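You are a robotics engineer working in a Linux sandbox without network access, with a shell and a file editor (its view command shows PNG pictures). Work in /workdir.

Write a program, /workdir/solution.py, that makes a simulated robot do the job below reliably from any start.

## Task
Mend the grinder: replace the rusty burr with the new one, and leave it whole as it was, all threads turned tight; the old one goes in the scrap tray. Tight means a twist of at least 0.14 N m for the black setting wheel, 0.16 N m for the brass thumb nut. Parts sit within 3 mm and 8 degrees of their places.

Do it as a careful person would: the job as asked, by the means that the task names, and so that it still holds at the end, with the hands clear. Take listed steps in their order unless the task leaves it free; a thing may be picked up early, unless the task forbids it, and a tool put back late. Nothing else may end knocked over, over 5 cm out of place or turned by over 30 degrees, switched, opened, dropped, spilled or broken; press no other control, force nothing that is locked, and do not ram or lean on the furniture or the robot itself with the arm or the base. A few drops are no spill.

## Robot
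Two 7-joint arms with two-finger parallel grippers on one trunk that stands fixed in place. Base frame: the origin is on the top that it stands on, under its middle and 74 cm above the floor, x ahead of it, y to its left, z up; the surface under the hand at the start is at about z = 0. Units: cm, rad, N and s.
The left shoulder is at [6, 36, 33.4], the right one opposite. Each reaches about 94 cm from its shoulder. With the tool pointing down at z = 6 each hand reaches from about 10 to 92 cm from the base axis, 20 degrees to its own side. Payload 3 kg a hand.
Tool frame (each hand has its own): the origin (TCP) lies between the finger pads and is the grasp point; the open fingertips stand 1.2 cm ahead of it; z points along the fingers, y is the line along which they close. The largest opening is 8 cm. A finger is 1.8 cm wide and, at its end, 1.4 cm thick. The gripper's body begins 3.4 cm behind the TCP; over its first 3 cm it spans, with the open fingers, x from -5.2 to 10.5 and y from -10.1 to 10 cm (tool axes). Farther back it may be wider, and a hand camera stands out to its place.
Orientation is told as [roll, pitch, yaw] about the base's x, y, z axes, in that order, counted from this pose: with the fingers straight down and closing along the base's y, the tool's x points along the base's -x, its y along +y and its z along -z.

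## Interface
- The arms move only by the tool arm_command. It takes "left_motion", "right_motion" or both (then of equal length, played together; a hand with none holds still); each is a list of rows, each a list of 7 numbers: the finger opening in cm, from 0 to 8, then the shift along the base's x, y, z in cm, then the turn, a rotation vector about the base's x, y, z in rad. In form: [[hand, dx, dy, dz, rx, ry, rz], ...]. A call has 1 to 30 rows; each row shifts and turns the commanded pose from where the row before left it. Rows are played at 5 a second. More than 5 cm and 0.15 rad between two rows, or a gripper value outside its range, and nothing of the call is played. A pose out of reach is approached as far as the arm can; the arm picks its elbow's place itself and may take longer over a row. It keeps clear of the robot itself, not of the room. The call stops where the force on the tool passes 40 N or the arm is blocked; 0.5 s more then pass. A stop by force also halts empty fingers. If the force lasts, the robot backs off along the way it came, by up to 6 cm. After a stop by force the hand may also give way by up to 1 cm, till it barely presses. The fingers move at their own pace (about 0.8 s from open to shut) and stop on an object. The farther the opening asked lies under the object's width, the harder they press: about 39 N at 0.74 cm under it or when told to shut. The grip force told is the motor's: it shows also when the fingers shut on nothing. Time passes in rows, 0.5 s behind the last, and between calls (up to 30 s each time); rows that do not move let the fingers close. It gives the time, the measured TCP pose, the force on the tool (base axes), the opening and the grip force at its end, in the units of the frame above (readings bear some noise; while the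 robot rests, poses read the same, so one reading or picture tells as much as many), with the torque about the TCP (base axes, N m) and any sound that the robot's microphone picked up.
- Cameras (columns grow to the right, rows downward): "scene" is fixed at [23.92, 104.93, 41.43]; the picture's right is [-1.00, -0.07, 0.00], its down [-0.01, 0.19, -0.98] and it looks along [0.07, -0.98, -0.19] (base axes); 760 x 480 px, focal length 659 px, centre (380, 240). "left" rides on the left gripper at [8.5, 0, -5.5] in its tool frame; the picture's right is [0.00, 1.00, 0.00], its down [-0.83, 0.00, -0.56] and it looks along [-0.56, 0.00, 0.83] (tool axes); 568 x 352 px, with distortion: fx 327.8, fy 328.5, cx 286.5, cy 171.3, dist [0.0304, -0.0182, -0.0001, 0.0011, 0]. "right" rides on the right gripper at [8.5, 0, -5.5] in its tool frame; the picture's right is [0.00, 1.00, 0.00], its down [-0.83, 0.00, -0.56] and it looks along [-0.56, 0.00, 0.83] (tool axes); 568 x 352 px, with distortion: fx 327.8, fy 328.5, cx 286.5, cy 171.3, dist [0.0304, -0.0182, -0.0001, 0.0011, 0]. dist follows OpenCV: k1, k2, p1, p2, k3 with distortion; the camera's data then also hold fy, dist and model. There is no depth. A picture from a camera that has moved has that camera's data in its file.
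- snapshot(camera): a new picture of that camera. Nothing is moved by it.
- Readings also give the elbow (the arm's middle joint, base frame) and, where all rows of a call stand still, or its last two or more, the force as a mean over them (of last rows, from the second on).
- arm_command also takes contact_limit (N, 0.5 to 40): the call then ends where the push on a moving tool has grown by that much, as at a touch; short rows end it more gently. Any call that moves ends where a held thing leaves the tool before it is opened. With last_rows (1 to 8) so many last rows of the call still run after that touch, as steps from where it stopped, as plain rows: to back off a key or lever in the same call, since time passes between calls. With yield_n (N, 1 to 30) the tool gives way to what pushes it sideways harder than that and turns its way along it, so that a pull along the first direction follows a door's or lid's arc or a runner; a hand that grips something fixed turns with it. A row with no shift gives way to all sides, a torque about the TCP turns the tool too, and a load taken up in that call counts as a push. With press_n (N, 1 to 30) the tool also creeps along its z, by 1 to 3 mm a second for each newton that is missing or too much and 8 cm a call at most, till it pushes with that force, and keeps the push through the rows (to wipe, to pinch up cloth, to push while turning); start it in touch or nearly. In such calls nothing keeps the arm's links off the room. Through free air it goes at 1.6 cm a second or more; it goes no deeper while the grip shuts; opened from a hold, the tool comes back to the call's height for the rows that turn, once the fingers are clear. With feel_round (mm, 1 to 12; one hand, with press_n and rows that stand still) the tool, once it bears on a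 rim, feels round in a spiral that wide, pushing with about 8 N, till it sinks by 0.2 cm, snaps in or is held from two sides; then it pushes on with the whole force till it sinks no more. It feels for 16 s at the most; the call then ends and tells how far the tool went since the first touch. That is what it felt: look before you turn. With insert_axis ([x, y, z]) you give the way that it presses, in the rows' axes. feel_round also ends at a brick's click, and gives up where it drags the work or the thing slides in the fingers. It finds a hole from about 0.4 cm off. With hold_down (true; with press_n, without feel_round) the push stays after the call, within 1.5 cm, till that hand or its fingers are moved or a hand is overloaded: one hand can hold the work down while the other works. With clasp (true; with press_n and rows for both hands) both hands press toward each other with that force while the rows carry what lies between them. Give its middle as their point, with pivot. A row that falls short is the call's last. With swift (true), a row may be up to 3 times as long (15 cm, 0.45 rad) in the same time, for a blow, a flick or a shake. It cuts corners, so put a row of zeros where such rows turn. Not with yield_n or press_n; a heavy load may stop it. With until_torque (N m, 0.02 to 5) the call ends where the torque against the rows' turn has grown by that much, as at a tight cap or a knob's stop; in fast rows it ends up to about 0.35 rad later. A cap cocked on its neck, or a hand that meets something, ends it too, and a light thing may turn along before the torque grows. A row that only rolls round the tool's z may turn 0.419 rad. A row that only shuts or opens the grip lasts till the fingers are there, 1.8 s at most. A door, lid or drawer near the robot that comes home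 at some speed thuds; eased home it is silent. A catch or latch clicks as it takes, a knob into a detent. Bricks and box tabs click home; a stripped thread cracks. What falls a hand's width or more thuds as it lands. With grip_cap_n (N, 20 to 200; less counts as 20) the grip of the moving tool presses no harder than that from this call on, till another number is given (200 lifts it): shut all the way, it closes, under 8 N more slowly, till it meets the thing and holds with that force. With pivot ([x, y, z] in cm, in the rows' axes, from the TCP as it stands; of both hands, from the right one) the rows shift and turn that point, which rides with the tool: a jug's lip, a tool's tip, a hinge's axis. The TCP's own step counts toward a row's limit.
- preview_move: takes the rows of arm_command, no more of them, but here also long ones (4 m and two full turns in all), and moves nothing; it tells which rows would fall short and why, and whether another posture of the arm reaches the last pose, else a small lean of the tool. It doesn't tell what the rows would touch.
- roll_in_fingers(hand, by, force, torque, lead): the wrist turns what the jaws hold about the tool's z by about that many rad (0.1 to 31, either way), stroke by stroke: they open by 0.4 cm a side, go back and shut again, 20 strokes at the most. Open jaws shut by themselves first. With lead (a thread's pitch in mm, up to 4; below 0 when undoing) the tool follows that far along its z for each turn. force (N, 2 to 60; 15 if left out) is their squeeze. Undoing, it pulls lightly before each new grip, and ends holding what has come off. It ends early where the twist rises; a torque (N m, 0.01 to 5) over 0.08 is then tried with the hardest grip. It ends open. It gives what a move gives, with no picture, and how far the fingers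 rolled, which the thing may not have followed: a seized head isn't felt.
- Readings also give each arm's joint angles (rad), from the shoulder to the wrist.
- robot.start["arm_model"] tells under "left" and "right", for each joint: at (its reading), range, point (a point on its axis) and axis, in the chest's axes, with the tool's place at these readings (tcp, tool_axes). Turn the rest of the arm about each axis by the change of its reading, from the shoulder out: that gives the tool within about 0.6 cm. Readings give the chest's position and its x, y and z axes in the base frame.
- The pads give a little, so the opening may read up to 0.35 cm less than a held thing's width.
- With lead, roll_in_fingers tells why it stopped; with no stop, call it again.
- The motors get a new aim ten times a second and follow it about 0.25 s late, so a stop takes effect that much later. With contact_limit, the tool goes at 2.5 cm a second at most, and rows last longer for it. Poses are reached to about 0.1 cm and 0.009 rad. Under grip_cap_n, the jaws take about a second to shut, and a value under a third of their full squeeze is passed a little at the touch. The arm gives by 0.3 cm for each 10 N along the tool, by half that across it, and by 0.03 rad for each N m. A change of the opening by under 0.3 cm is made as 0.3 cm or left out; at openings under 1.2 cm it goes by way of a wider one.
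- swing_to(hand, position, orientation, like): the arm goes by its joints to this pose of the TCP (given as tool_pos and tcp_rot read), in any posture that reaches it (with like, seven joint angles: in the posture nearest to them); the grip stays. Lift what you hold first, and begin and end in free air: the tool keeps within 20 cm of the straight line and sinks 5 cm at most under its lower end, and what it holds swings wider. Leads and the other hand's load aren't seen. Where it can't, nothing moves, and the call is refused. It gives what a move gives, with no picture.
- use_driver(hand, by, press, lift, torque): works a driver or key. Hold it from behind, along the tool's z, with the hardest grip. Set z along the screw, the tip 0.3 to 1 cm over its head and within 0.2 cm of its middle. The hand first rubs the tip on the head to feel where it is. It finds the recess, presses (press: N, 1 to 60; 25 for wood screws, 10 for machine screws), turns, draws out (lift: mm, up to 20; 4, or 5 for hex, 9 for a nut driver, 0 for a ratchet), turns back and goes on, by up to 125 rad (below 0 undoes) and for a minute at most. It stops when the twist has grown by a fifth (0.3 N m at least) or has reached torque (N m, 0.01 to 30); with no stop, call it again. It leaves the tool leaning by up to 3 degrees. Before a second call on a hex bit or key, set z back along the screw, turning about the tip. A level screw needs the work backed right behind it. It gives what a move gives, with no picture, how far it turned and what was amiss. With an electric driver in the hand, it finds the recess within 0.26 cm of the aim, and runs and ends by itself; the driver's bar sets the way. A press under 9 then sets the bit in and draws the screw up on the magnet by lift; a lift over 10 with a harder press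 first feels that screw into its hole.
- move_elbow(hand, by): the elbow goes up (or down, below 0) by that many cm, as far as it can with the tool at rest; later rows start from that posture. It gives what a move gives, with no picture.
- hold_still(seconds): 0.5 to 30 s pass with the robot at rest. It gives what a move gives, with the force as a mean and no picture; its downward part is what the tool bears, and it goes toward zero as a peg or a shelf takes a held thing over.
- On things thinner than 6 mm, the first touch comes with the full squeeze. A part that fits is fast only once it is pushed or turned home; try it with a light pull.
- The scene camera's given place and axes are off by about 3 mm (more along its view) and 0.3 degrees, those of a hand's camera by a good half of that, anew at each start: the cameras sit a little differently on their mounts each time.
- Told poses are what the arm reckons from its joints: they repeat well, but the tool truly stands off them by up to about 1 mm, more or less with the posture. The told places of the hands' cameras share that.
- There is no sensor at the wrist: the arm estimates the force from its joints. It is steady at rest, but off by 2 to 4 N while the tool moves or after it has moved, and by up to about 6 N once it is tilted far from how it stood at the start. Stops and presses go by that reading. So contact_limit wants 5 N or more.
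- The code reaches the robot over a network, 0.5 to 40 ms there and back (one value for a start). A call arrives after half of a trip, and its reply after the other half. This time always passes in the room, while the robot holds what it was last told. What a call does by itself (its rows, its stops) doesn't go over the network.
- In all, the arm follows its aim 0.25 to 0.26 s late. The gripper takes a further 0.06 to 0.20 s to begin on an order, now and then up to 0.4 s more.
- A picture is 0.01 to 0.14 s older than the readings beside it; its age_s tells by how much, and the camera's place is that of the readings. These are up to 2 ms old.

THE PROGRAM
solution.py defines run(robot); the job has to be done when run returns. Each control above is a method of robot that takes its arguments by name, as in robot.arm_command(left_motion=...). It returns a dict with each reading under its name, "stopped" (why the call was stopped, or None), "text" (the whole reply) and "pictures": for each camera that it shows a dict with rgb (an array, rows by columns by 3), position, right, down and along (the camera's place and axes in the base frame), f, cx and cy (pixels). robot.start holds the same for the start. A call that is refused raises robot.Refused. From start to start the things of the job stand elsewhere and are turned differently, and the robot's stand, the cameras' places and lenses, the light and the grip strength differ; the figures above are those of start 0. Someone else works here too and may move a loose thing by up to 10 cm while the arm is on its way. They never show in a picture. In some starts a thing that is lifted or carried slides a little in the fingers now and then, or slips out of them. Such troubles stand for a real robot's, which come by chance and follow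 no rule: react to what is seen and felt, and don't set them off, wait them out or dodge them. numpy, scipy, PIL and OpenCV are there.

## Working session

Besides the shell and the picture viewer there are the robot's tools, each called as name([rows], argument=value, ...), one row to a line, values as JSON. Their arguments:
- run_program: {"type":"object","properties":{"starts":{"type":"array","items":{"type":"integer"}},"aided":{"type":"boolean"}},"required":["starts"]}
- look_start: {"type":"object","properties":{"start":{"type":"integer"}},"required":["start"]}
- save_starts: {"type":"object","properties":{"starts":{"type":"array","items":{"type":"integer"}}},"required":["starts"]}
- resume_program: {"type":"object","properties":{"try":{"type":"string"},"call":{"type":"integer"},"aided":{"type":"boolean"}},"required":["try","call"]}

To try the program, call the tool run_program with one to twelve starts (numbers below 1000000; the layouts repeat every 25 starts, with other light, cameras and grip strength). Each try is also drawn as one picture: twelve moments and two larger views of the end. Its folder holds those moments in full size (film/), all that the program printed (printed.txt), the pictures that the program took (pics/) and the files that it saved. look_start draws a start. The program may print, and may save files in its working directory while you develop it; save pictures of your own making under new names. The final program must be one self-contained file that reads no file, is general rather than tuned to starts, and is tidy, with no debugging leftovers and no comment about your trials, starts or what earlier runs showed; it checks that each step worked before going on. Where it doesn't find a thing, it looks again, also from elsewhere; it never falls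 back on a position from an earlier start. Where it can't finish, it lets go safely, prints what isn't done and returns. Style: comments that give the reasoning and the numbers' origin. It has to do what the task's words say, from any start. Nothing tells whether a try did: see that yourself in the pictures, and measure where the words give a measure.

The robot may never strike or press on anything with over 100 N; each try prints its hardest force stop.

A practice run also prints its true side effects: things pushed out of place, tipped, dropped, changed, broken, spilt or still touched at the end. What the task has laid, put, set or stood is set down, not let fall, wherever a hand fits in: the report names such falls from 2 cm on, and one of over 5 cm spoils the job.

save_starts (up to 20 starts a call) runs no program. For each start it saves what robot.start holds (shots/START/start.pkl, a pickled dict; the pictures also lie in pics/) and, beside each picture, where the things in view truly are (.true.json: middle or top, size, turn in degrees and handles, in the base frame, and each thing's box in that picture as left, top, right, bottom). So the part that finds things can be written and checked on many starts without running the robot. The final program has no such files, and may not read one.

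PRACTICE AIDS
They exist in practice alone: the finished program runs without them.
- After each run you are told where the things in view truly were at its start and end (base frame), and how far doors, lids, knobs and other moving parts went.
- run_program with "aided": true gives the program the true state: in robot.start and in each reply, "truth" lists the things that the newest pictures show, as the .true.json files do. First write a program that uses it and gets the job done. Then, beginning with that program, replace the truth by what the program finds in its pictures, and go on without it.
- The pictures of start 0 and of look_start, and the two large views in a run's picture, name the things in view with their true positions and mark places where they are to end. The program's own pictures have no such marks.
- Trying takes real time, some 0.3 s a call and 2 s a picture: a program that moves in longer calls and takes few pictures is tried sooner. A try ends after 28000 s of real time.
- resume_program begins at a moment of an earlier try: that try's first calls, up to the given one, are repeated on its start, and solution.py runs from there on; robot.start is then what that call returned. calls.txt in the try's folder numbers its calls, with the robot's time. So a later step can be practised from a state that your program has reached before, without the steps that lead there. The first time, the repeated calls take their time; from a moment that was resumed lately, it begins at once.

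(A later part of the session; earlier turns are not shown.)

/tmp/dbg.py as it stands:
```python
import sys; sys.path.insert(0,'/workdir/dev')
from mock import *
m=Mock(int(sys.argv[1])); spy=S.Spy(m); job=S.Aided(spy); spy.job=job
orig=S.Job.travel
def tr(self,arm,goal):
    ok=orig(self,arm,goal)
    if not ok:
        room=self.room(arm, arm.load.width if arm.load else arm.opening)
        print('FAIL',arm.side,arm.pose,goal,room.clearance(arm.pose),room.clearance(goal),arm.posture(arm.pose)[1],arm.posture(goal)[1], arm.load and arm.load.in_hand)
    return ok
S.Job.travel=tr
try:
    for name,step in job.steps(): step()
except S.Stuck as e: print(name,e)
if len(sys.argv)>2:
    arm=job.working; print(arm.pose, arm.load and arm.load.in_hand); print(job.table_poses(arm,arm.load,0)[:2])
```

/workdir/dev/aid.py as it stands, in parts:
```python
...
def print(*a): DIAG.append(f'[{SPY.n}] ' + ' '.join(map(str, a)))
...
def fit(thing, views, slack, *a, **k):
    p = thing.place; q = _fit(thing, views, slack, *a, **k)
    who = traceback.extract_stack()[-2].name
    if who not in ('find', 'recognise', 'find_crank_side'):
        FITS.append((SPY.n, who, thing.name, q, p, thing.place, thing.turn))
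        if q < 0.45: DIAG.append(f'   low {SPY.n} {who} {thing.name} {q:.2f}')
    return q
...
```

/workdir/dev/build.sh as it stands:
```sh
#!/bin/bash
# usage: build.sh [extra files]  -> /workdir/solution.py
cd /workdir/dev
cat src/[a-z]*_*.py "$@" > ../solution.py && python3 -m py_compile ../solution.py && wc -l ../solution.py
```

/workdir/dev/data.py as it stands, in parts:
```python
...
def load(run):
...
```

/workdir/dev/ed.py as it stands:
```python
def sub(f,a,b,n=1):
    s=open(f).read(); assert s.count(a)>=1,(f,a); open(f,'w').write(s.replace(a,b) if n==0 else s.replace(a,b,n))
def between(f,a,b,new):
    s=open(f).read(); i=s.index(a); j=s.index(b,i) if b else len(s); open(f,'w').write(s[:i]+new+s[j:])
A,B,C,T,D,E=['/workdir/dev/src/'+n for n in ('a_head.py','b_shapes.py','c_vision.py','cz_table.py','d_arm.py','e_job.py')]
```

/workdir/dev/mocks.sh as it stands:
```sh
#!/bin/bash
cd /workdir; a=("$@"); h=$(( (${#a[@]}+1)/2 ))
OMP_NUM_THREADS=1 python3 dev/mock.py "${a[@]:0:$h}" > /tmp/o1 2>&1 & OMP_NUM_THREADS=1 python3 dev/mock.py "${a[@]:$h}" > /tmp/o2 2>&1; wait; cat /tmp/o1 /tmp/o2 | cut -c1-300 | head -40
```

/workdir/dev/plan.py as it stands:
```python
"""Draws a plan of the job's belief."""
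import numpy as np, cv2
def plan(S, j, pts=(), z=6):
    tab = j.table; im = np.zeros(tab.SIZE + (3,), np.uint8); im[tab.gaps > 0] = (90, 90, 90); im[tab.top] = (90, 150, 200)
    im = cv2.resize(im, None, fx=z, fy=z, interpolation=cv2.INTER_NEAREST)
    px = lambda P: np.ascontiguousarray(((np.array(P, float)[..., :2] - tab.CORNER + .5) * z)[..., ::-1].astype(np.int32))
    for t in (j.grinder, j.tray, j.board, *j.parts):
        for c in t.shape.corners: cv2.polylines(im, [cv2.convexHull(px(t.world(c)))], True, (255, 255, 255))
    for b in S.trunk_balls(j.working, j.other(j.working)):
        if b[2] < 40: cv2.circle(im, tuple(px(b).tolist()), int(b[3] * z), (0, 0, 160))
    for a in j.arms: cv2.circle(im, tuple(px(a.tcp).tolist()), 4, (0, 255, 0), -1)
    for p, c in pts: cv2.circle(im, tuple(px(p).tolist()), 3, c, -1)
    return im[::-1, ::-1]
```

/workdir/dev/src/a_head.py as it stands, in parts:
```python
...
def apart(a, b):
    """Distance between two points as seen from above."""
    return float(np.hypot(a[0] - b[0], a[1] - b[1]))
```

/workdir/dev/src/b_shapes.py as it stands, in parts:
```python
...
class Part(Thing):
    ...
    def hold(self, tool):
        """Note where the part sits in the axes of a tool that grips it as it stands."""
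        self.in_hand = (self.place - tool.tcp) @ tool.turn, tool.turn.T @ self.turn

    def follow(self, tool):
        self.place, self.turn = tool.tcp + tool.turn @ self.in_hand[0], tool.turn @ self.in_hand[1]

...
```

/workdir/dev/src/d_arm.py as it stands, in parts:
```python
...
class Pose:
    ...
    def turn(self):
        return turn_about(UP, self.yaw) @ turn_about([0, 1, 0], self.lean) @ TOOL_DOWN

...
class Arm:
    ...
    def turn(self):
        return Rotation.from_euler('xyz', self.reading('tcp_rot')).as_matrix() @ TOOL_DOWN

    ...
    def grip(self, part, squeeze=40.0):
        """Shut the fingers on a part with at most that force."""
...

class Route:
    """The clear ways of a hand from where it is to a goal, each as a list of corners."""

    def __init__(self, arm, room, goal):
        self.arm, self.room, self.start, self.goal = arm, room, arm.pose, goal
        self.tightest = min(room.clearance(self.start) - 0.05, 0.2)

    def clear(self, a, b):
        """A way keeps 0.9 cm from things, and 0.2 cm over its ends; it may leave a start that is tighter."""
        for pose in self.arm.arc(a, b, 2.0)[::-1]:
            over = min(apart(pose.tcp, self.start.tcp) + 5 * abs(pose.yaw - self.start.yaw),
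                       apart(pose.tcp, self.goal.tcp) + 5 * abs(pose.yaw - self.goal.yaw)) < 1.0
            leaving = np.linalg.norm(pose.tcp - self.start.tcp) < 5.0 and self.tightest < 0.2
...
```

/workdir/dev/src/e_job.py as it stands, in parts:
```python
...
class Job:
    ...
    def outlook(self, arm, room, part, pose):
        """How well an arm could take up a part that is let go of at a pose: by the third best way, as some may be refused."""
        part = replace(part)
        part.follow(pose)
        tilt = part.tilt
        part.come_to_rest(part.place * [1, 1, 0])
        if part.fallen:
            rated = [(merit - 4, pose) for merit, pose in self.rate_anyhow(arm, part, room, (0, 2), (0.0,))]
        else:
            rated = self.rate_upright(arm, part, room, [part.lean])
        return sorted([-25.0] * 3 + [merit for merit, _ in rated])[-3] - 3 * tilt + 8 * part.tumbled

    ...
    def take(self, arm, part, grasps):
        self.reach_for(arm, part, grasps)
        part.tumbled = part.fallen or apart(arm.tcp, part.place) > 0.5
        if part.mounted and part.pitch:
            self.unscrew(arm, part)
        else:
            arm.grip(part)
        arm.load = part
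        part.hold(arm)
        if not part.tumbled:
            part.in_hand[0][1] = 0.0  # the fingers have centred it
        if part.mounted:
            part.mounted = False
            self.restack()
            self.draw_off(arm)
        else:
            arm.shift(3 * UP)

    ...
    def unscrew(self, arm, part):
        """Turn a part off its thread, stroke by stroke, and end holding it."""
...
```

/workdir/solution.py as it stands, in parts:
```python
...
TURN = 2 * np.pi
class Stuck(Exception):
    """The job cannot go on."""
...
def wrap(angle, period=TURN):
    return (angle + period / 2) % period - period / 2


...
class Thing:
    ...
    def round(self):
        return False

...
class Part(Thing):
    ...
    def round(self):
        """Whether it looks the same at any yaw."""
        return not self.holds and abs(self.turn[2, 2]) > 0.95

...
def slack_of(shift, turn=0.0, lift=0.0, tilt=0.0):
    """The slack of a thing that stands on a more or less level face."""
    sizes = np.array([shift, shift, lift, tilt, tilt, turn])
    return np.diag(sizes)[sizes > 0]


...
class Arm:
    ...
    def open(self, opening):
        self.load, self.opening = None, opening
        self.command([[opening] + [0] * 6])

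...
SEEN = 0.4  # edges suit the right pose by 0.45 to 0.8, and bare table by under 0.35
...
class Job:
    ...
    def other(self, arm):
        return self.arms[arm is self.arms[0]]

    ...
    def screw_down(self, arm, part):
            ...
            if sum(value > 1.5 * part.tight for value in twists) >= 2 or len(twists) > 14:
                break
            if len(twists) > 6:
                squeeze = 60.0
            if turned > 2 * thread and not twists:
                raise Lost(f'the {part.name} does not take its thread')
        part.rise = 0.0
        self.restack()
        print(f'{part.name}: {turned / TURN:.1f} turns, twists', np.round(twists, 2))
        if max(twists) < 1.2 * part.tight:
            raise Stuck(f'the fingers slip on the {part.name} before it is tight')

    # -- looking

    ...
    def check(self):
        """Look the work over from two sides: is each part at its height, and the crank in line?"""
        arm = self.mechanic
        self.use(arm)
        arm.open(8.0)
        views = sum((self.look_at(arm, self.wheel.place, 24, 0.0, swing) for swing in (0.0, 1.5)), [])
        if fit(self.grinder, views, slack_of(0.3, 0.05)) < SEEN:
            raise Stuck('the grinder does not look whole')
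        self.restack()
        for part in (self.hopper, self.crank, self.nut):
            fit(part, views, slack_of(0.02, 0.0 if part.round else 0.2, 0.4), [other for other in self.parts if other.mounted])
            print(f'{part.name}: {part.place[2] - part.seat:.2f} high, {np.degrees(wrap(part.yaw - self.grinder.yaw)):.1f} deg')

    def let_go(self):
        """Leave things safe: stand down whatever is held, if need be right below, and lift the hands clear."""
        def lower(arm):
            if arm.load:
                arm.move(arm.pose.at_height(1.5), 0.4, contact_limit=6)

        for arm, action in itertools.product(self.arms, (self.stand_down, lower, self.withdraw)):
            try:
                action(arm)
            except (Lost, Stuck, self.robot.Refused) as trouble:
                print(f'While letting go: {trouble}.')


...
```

```bash
cd /workdir; cat dev/mock.py | cut -c1-200; cat dev/dbg.py
```

```text
"""Kinematic stand-in for the robot with crude pictures, to exercise the code: [DROP=p] python3 mock.py start..."""
import sys, pickle, json, glob, importlib.util, numpy as np, time, os, cv2
from scipy.spatial.transform import Rotation as Rot
spec = importlib.util.spec_from_file_location('sol', os.environ.get('SOL', '/workdir/solution.py')); S = importlib.util.module_from_spec(spec); sys.modules['sol']=S; spec.loader.exec_module(S)
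os.chdir('/tmp')
sys.path.insert(0, '/workdir/dev'); from data import load
DROP = float(os.environ.get('DROP', 0)); SEED = int(os.environ.get('SEED', 0))
COL = {'grinder': (90, 90, 90), 'scrap tray': (100, 140, 200), 'board': (130, 130, 130), 'thumb nut': (210, 160, 30), 'hopper': (200, 150, 30), 'crank': (170, 170, 170),
       'setting wheel': (50, 50, 50), 'rusty burr': (130, 60, 40), 'new burr': (180, 180, 180)}
CAM = np.array([[0, 1, 0], [-.83, 0, -.56], [-.56, 0, .83]]) / [[1], [1.00125], [1.00125]]
class Mock:
    class Refused(Exception): pass
    def __init__(s, n):
        s.start = pickle.load(open(f'/workdir/shots/{n % 25}/start.pkl', 'rb')); s.T = {}; s.rng = np.random.default_rng(n + 1000 * SEED)
        D = load(sorted(glob.glob(f'/workdir/runs/02[0-5]*_start{n}'))[0]); s.pics = {h: [d['pic'] for d in D[:4] if d['side'] == h] for h in ('left', 'right')}
        for f in glob.glob(f'/workdir/shots/{n % 25}/pics/*.true.json'):
            for t in json.load(open(f))['things']: s.T[t['name']] = t
        for d in D[::-1]: s.T.update(d['now'])
        if 'scrap tray' not in s.T: s.T['scrap tray'] = dict(name='scrap tray', centre=s.T['scrap']['top'], yaw=s.T['scrap']['yaw'], tilt=0, foot_top_z=[0, 2.2])
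        if 'spares board' not in s.T: s.T['spares board'] = s.T['new burr']
        g = s.T['grinder body']; s.g = np.array(g['centre'][:2]); s.P = {}; s.fixed = []
        for k, sh in (('grinder', S.BODY), ('scrap tray', S.TRAY), ('board', S.BOARD)):
            t = S.Thing(k, sh); t.stand([*s.T[S.NAMES[k]]['centre'][:2], 0], np.radians(s.T[S.NAMES[k]]['yaw'])); s.fixed.append(t)
        for p in S.make_parts():
            if p.mounted: p.stand([*s.g, p.seat], np.radians(g['yaw']))
            else: p.stand([*s.T['new burr']['centre'][:2], 0.6], 0)
            p.ang = 0.0; s.P[p.name] = p
        s.A = {h: dict(p=np.array(s.start[h + '_tool_pos']), R=Rot.from_euler('xyz', s.start[h + '_tcp_rot']).as_matrix() @ S.TOOL_DOWN, w=8.0, held=None, M=0, F=0) for h in ('left', 'right')}
        s.t = 0; s.drops = []; s.wood = {}
    def reply(s, stopped=None):
        r = dict(stopped=stopped, time_s=s.t)
        for h, a in s.A.items():
            r.update({h + '_tool_pos': list(a['p']), h + '_tcp_rot': list(Rot.from_matrix(a['R'] @ S.TOOL_DOWN).as_euler('xyz')), h + '_width': a['w'], h + '_joint angles': [0] * 7, h + '_elbow': [0] 
        r['truth'] = [dict(name=S.NAMES[p.name], centre=list(np.round(p.world(p.shape.extremes.mean(0)), 1).tolist()), yaw=round(np.degrees(p.yaw)), tilt=round(np.degrees(p.tilt))) for p in s.P.values
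    def snapshot(s, camera):
        if s.pics[camera]: return dict(pictures={camera: s.pics[camera].pop(0)})
        a = s.A[camera]; eye = a['p'] + a['R'] @ [8.5, 0, -5.5]; ax = a['R'] @ CAM.T
        cast = next(x for x in S.SPY.job.arms if x.side == camera).cast; gain = np.exp([cast[0], 0, -cast[1]])
        im = np.zeros((352, 568, 3), np.uint8); im[:] = (193, 140, 91)
        def px(P):
            L = (P - eye) @ ax; return np.round((L[:, :2] / np.maximum(L[:, 2:], .5) * 328 + [286.5, 171.3]) * 16).clip(-1e6, 1e6).astype(np.int32)
        items = [(t, k) for t in s.fixed[1:] + s.fixed[:1] for k in range(len(t.shape.corners)) if k < 3]
        items += sorted([(t, k) for t in s.P.values() for k in range(len(t.shape.corners))], key=lambda i: i[0].world(i[0].shape.corners[i[1]].mean(0))[2] + .001 * i[1])
        for t, k in items:
            C = t.world(t.shape.corners[k])
            if ((C - eye) @ ax[:, 2]).min() < 1: continue
            h = cv2.convexHull(px(C)); c = np.array(COL[t.name]); cv2.fillConvexPoly(im, h, (c * (1 - .1 * k)).tolist(), cv2.LINE_AA, 4)
            cv2.polylines(im, [h], True, (c * (.6 - .1 * k)).tolist(), 1, cv2.LINE_AA, 4)
            if k == min(len(t.shape.corners), 3) - 1:
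                for rim in t.shape.rims:
                    if ((eye - t.world(rim[0])) @ t.turn[:, 2] > 0) == (rim[0, 2] > .3): cv2.polylines(im, [px(t.world(rim))], True, (c * .5).tolist(), 1, cv2.LINE_AA, 4)
        im = np.clip(im * gain + s.rng.normal(0, 1.5, im.shape), 0, 255).astype(np.uint8)
        return dict(truth=s.reply()['truth'], pictures={camera: dict(rgb=im, position=eye, right=ax[:, 0], down=ax[:, 1], along=ax[:, 2], f=328., cx=286.5, cy=171.3)})
    def swing_to(s, hand, position, orientation, like):
        s.A[hand].update(p=np.array(position), R=Rot.from_euler('xyz', orientation).as_matrix() @ S.TOOL_DOWN); return s.reply()
    def move_elbow(s, **kw): return s.reply()
    hold_still = move_elbow
    def preview_move(s, **kw): return {}
    def level(s, p):
        return next((z for t, z in zip(s.fixed[1:], (.4, .6)) if np.abs((p - t.place) @ t.turn)[:2].max() < 4.8), 0)
    def settle(s, p):
        if S.apart(p.place, s.g) < 1: return
        def laid(rest):  # the rest, turned about the vertical, that is nearest to the present turn
            return max((S.turn_about(S.UP, y) @ rest for y in np.radians(np.arange(0, 360, 1))), key=lambda R: R[:, 2] @ p.turn[:, 2] + (.3 if p.holds else .01) * R[:, 0] @ p.turn[:, 0])
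        R = max(map(laid, p.rests), key=lambda R: R[:, 2] @ p.turn[:, 2]); c = p.shape.extremes.mean(0); w = p.world(c)
        p.lay(c, np.array([*w[:2], s.level(w)]), R)
    def drop(s, a):
        p = a['held']; a.update(held=None, w=0); j = S.SPY.job
        for k in range(300):
            w = np.array([*a['p'][:2] + s.rng.normal(0, 7 + k / 10, 2), 0])
            if j.table.gap(w[None])[0] > 4 and all(S.apart(w, t.place) > 12 for t in s.fixed) and all(S.apart(w, q.place) > 7 for q in s.P.values() if q is not p) and np.hypot(*w[:2]) > 12 and np.hypo
        p.lay(p.shape.extremes.mean(0), w, S.turn_about(S.UP, s.rng.uniform(0, 6.3)) @ p.rests[s.rng.integers(len(p.rests))])
        s.drops.append((p.name[:7], np.round(w[:2]).astype(int).tolist(), round(np.degrees(p.tilt)))); S.DIAG.append(f'   DROP {s.drops[-1]}')
    def arm_command(s, **kw):
        h = 'left' if 'left_motion' in kw else 'right'; a = s.A[h]; rows = np.array(kw[h + '_motion']); assert len(rows) <= 30
        s.t += 0.5
        for r in rows:
            s.t += 0.2
            assert np.linalg.norm(r[1:4]) <= 5 and (np.linalg.norm(r[4:]) <= 0.15 or (abs(r[6]) <= .419 and not r[4:6].any())) and 0 <= r[0] <= 8, r
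            if r[0] > 0:
                if a['held']: s.settle(a['held'])
                s.t += 0.6 * (a['w'] != r[0]); a.update(w=r[0], held=None, M=0)
            elif not a['held'] and a['w']:
                d = lambda p: min(np.linalg.norm(p.world(q) - a['p']) for q in (p.grip * S.UP, *p.handles))
                s.t += 0.8; p = min(s.P.values(), key=lambda p: np.linalg.norm(p.place + p.grip * S.UP - a['p']) if S.apart(p.place, s.g) < 1 else d(p))
                if d(p) < 1: a.update(w=p.width, held=p)
                else: a['w'] = 0
            dR = Rot.from_rotvec(r[4:]).as_matrix(); p = a['held']; old = a['p']
            a['p'] = a['p'] + r[1:4]; a['R'] = dR @ a['R']
            if p:
                p.place = a['p'] + dR @ (p.place - old); p.turn = dR @ p.turn
                on = S.apart(p.place, s.g) < 0.3
                if on and p.pitch and p.place[2] < p.seat + p.entry + 0.25:
                    full = p.entry / p.pitch * S.TURN
                    p.ang = np.clip(p.ang + r[6], -1, full); a['M'] = 0.3 * max(0, -p.ang)
                    if p.ang < full: p.place[2] = p.seat + p.entry * p.ang / full
                floor = p.seat + p.entry * (p.ang > 1) if on else s.level(p.place); low = p.place[2] if on else p.world(p.shape.extremes)[:, 2].min()
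                if 'contact_limit' in kw and r[3] < 0 and low < floor:
                    a['p'][2] += floor - low; p.place[2] += floor - low
                    return s.reply('as much as was asked')
                if np.linalg.norm(r[1:4]) > 2 and s.rng.random() < DROP and len(s.drops) < 5:
                    s.drop(a); return s.reply('the held thing left the tool')
        return s.reply()
S.Arm.raise_elbow = lambda s: None
if __name__ == '__main__':
    import io, contextlib
    for n in map(int, sys.argv[1:]):
        S.TRUTH.clear(); S.LOG.clear(); S.DIAG.clear(); m = Mock(n); buf = io.StringIO()
        with contextlib.redirect_stdout(buf): S.run(m)
        out = list(S.DIAG); open(f'/tmp/mock{n}.txt', 'w').write('\n'.join(out) + '\n')
        arms = ''.join(l.split()[-1] for l in out if ' ok t=' in l)
        ok = all(S.apart(p.place, m.g) < .3 and abs(p.place[2] - p.seat) < .3 and p.tilt < .1 for k, p in m.P.items() if k != 'rusty burr') and m.level(m.P['rusty burr'].place) == .4
        print(n, arms, 'WHOLE' if ok else 'not whole', out[-1].replace('\n',' ')[-130:], 't', int(m.t), 'calls', len(S.LOG), 'retries', sum('Trying' in l for l in out), m.drops)
import sys; sys.path.insert(0,'/workdir/dev')
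from mock import *
from plan import plan
np.set_printoptions(precision=2,suppress=True,linewidth=200)
def upto(n,name=None):
    S.TRUTH.clear(); m=Mock(n); spy=S.SPY=S.Spy(m); j=S.Job(spy); spy.job=j
    try:
        for nm,step in j.steps():
            if nm==name: return j
            spy.tag=nm; step()
    except (S.Lost,S.Stuck) as e: print('stopped',e)
    return j
```

```bash
cd /workdir; cat > /tmp/e9.py <<'EOF'
import sys; sys.path.insert(0,'/workdir/dev')
from ed import *
sub(B,'''        self.in_hand = (self.place - tool.tcp) @ tool.turn, tool.turn.T @ self.turn
''','''        self.in_hand = (self.place - tool.tcp) @ tool.turn, tool.turn.T @ self.turn
        self.tumbled = self.fallen or apart(tool.tcp, self.place) > 0.6
''')
between(E,'''        part.tumbled = part.fallen or apart(arm.tcp, part.place) > 0.5''','''        if not part.tumbled:
            part.in_hand''','''        part.hold(arm)
        if part.mounted and part.pitch:
            self.unscrew(arm, part)
        else:
            arm.grip(part)
        arm.load = part
        part.hold(arm)
''')
sub(E,'''        part = replace(part)
        part.follow(pose)
        tilt = part.tilt
''','''        part = replace(part)
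        part.follow(pose)
        bonus = 8 * part.tumbled - 3 * part.tilt  # less can be asked of a part that has fallen; the more upright the better
''')
sub(E,'''[-3] - 3 * tilt + 8 * part.tumbled''','''[-3] + bonus''')
sub(D,'''0.6)



class Route''','''0.6)


class Route''')
EOF
python3 /tmp/e9.py; dev/build.sh aid.py; time DROP=0.025 SEED=1 dev/mocks.sh 25 26 28 30 33 35
```

```text
1845 ../solution.py
25 rrrrrrrrrrrr WHOLE [506] DONE cpu 55 t 655 calls 506 retries 2 [('hopper', [8, 9], 83)]
26 llllllllllll WHOLE [493] DONE cpu 46 t 635 calls 493 retries 3 [('thumb n', [37, -29], 90), ('setting', [12, -15], 0)]
28 llllllll not whole [734] STOPPED put on the setting wheel tight: the setting wheel did not get there in 12 tries t 780 calls 734 retries 14 [('crank', [24, -20], 105), ('setting', [42, -10], 0), ('setting', [32, -17], 90)]
30 rrrrrrrrrrrr WHOLE [526] DONE cpu 90 t 669 calls 526 retries 4 [('thumb n', [26, 20], 0), ('hopper', [31, -2], 0), ('setting', [15, 2], 90), ('setting', [21, 0], 0)]
33 llllll not whole [223] STOPPED put on the new burr: no hand can get at the new burr t 296 calls 223 retries 1 [('new bur', [-5, 11], 180)]
35 rrrrrrlrrrrr WHOLE [637] DONE cpu 92 t 777 calls 637 retries 6 [('crank', [27, -1], 105), ('rusty b', [37, -6], 0), ('setting', [35, 21], 90), ('setting', [36, 20], 90), ('setting', [41, 15], 0)]
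real	4m39.028s
user	7m59.334s
sys	0m7.910s
```

```bash
cd /workdir; grep -v ' ok t=' /tmp/mock28.txt | cut -c1-200 | head -50; echo; cut -c1-200 /tmp/mock33.txt | tail -8; cat dev/plan.py | head -40
```

```text
   DROP ('crank', [24, -20], 105)
   stop 102 take off the crank the held thing left the tool
[102] Trying again: the crank slipped out of the fingers.
   recognise 116 crank q 0.91 views 2 at [ 24.5 -20.    1.5] tilt 105 yaw 85; true [24.5, -20.0, 1.6] 105 85
[137] Trying again: the crank needs a fresh look.
   recognise 151 crank q 0.96 views 2 at [ 31.2 -17.1   1.5] tilt 77 yaw -32; true [31.1, -17.1, 1.5] 77 -32
[171] Trying again: the crank needs a fresh look.
   recognise 185 crank q 0.99 views 2 at [ 30.3 -25.8   1.7] tilt 2 yaw -46; true [30.3, -25.8, 1.7] 2 -46
   DROP ('setting', [42, -10], 0)
   stop 340 put on the setting wheel tight the held thing left the tool
[340] Trying again: the setting wheel slipped out of the fingers.
   recognise 355 setting wheel q 1.10 views 2 at [ 41.9 -10.4   0.7] tilt 0 yaw 1; true [41.9, -10.4, 0.6] 0 -23
   DROP ('setting', [32, -17], 90)
   stop 411 put on the setting wheel tight the held thing left the tool
[411] Trying again: the setting wheel slipped out of the fingers.
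   recognise 425 setting wheel q 1.09 views 2 at [ 32.3 -17.1   1.5] tilt 90 yaw -61; true [32.3, -17.1, 1.5] 90 118
[446] Trying again: the setting wheel needs a fresh look.
   recognise 460 setting wheel q 1.09 views 2 at [ 38.1 -15.9   1.5] tilt 90 yaw -108; true [38.1, -15.9, 1.5] 90 -108
[480] Trying again: the setting wheel needs a fresh look.
   recognise 497 setting wheel q 1.10 views 2 at [ 38.  -16.5   1.6] tilt 90 yaw -90; true [38.0, -16.5, 1.5] 90 -90
[517] Trying again: the setting wheel needs a fresh look.
   recognise 531 setting wheel q 1.09 views 2 at [ 38.  -16.6   1.5] tilt 90 yaw -91; true [38.0, -16.6, 1.5] 90 -90
[551] Trying again: the setting wheel needs a fresh look.
   recognise 568 setting wheel q 1.09 views 2 at [ 38.  -16.6   1.5] tilt 90 yaw -91; true [38.0, -16.5, 1.5] 90 -90
[588] Trying again: the setting wheel needs a fresh look.
   recognise 602 setting wheel q 1.09 views 2 at [ 38.  -16.6   1.5] tilt 90 yaw -91; true [38.0, -16.6, 1.5] 90 -90
[622] Trying again: the setting wheel needs a fresh look.
   recognise 639 setting wheel q 1.08 views 2 at [ 38.  -16.6   1.5] tilt 90 yaw -91; true [38.0, -16.5, 1.5] 90 -90
[659] Trying again: the setting wheel needs a fresh look.
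   recognise 673 setting wheel q 1.09 views 2 at [ 38.  -16.6   1.5] tilt 90 yaw -91; true [38.0, -16.5, 1.5] 90 -90
[693] Trying again: the setting wheel needs a fresh look.
   recognise 710 setting wheel q 1.10 views 2 at [ 38.  -16.5   1.6] tilt 90 yaw -90; true [38.0, -16.6, 1.5] 90 -90
[730] Trying again: the setting wheel needs a fresh look.
[734] STOPPED put on the setting wheel tight: the setting wheel did not get there in 12 tries

[154] take off the setting wheel ok t=215 call 154 l
[175] take off the hopper ok t=241 call 175 l
[198] put the rusty burr in the tray ok t=272 call 198 l
   DROP ('new bur', [-5, 11], 180)
   stop 213 put on the new burr the held thing left the tool
[213] Trying again: the new burr slipped out of the fingers.
   recognise 219 new burr q 0.91 views 1 at [-5.2 11.3  1.1] tilt 180 yaw 180; true [-5.2, 11.3, 1.1] 180 32
[223] STOPPED put on the new burr: no hand can get at the new burr
"""Draws a plan of the job's belief."""
import numpy as np, cv2
def plan(S, j, pts=(), z=6):
    tab = j.table; im = np.zeros(tab.SIZE + (3,), np.uint8); im[tab.gaps > 0] = (90, 90, 90); im[tab.top] = (90, 150, 200)
    im = cv2.resize(im, None, fx=z, fy=z, interpolation=cv2.INTER_NEAREST)
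    px = lambda P: np.ascontiguousarray(((np.array(P, float)[..., :2] - tab.CORNER + .5) * z)[..., ::-1].astype(np.int32))
    for t in (j.grinder, j.tray, j.board, *j.parts):
        for c in t.shape.corners: cv2.polylines(im, [cv2.convexHull(px(t.world(c)))], True, (255, 255, 255))
    for b in S.trunk_balls(j.working, j.other(j.working)):
        if b[2] < 40: cv2.circle(im, tuple(px(b).tolist()), int(b[3] * z), (0, 0, 160))
    for a in j.arms: cv2.circle(im, tuple(px(a.tcp).tolist()), 4, (0, 255, 0), -1)
    for p, c in pts: cv2.circle(im, tuple(px(p).tolist()), 3, c, -1)
    return im[::-1, ::-1]
```

```bash
cd /workdir; cat > /tmp/e10.py <<'EOF'
import sys; sys.path.insert(0,'/workdir/dev')
from ed import *
between(E,'''        for part in (self.hopper, self.crank, self.nut):
            fit(part''','''    def let_go''','''        for part in (self.hopper, self.crank, self.nut):  # the burr and the wheel lie hidden under these
            quality = fit(part, views, slack_of(0.02, 0.0 if part.round else 0.2, 0.4), [other for other in self.parts if other.mounted])
            # The task allows 3 mm and 8 degrees.
            if quality < SEEN or abs(part.place[2] - part.seat) > 0.3 or abs(wrap(part.yaw - self.grinder.yaw)) > np.radians(8):
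                raise Stuck(f'the {part.name} does not sit in its place')

''')
sub(E,'''        print(f'{part.name}: {turned / TURN:.1f} turns, twists', np.round(twists, 2))
        if max(twists) < 1.2 * part.tight:
            raise Stuck(f'the fingers slip on the {part.name} before it is tight')
''','''        if max(twists) < 1.2 * part.tight:
            raise Stuck(f'the fingers slip on the {part.name} before it is tight')
        print(f'The {part.name} is tight after {turned / TURN:.1f} turns, at {max(twists):.2f} N m.')
''')
sub('/workdir/dev/mock.py','''        R = max(map(laid, p.rests), key=lambda R: R[:, 2] @ p.turn[:, 2]);''','''        rests = p.rests if p.name != 'setting wheel' else [p.rests[int(abs(p.turn[2, 2]) < .375)]]
        R = max(map(laid, rests), key=lambda R: R[:, 2] @ p.turn[:, 2]);''')
EOF
python3 /tmp/e10.py; python3 - <<'EOF'
import pickle,glob,numpy as np
for f in sorted(glob.glob('/workdir/runs/026_*/fits.pkl')):
    F=pickle.load(open(f,'rb')); print(f[-20:],[(x[2],round(x[3],2)) for x in F if x[1]=='check'])
EOF
dev/build.sh aid.py; cp solution.py /tmp/sol_a.py; (SOL=/tmp/sol_a.py DROP=0.025 SEED=1 dev/mocks.sh 28 38 39 42 44 45 49 27 29 31 32 34 > /tmp/bg1.txt 2>&1 &)
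```

```text
026_start27/fits.pkl []
026_start31/fits.pkl [('grinder', np.float64(0.65)), ('hopper', np.float64(0.64)), ('crank', np.float64(0.62)), ('thumb nut', np.float64(0.58))]
026_start36/fits.pkl [('grinder', np.float64(0.68)), ('hopper', np.float64(0.68)), ('crank', np.float64(0.68)), ('thumb nut', np.float64(0.59))]
026_start41/fits.pkl [('grinder', np.float64(0.69)), ('hopper', np.float64(0.69)), ('crank', np.float64(0.64)), ('thumb nut', np.float64(0.56))]
1847 ../solution.py
```

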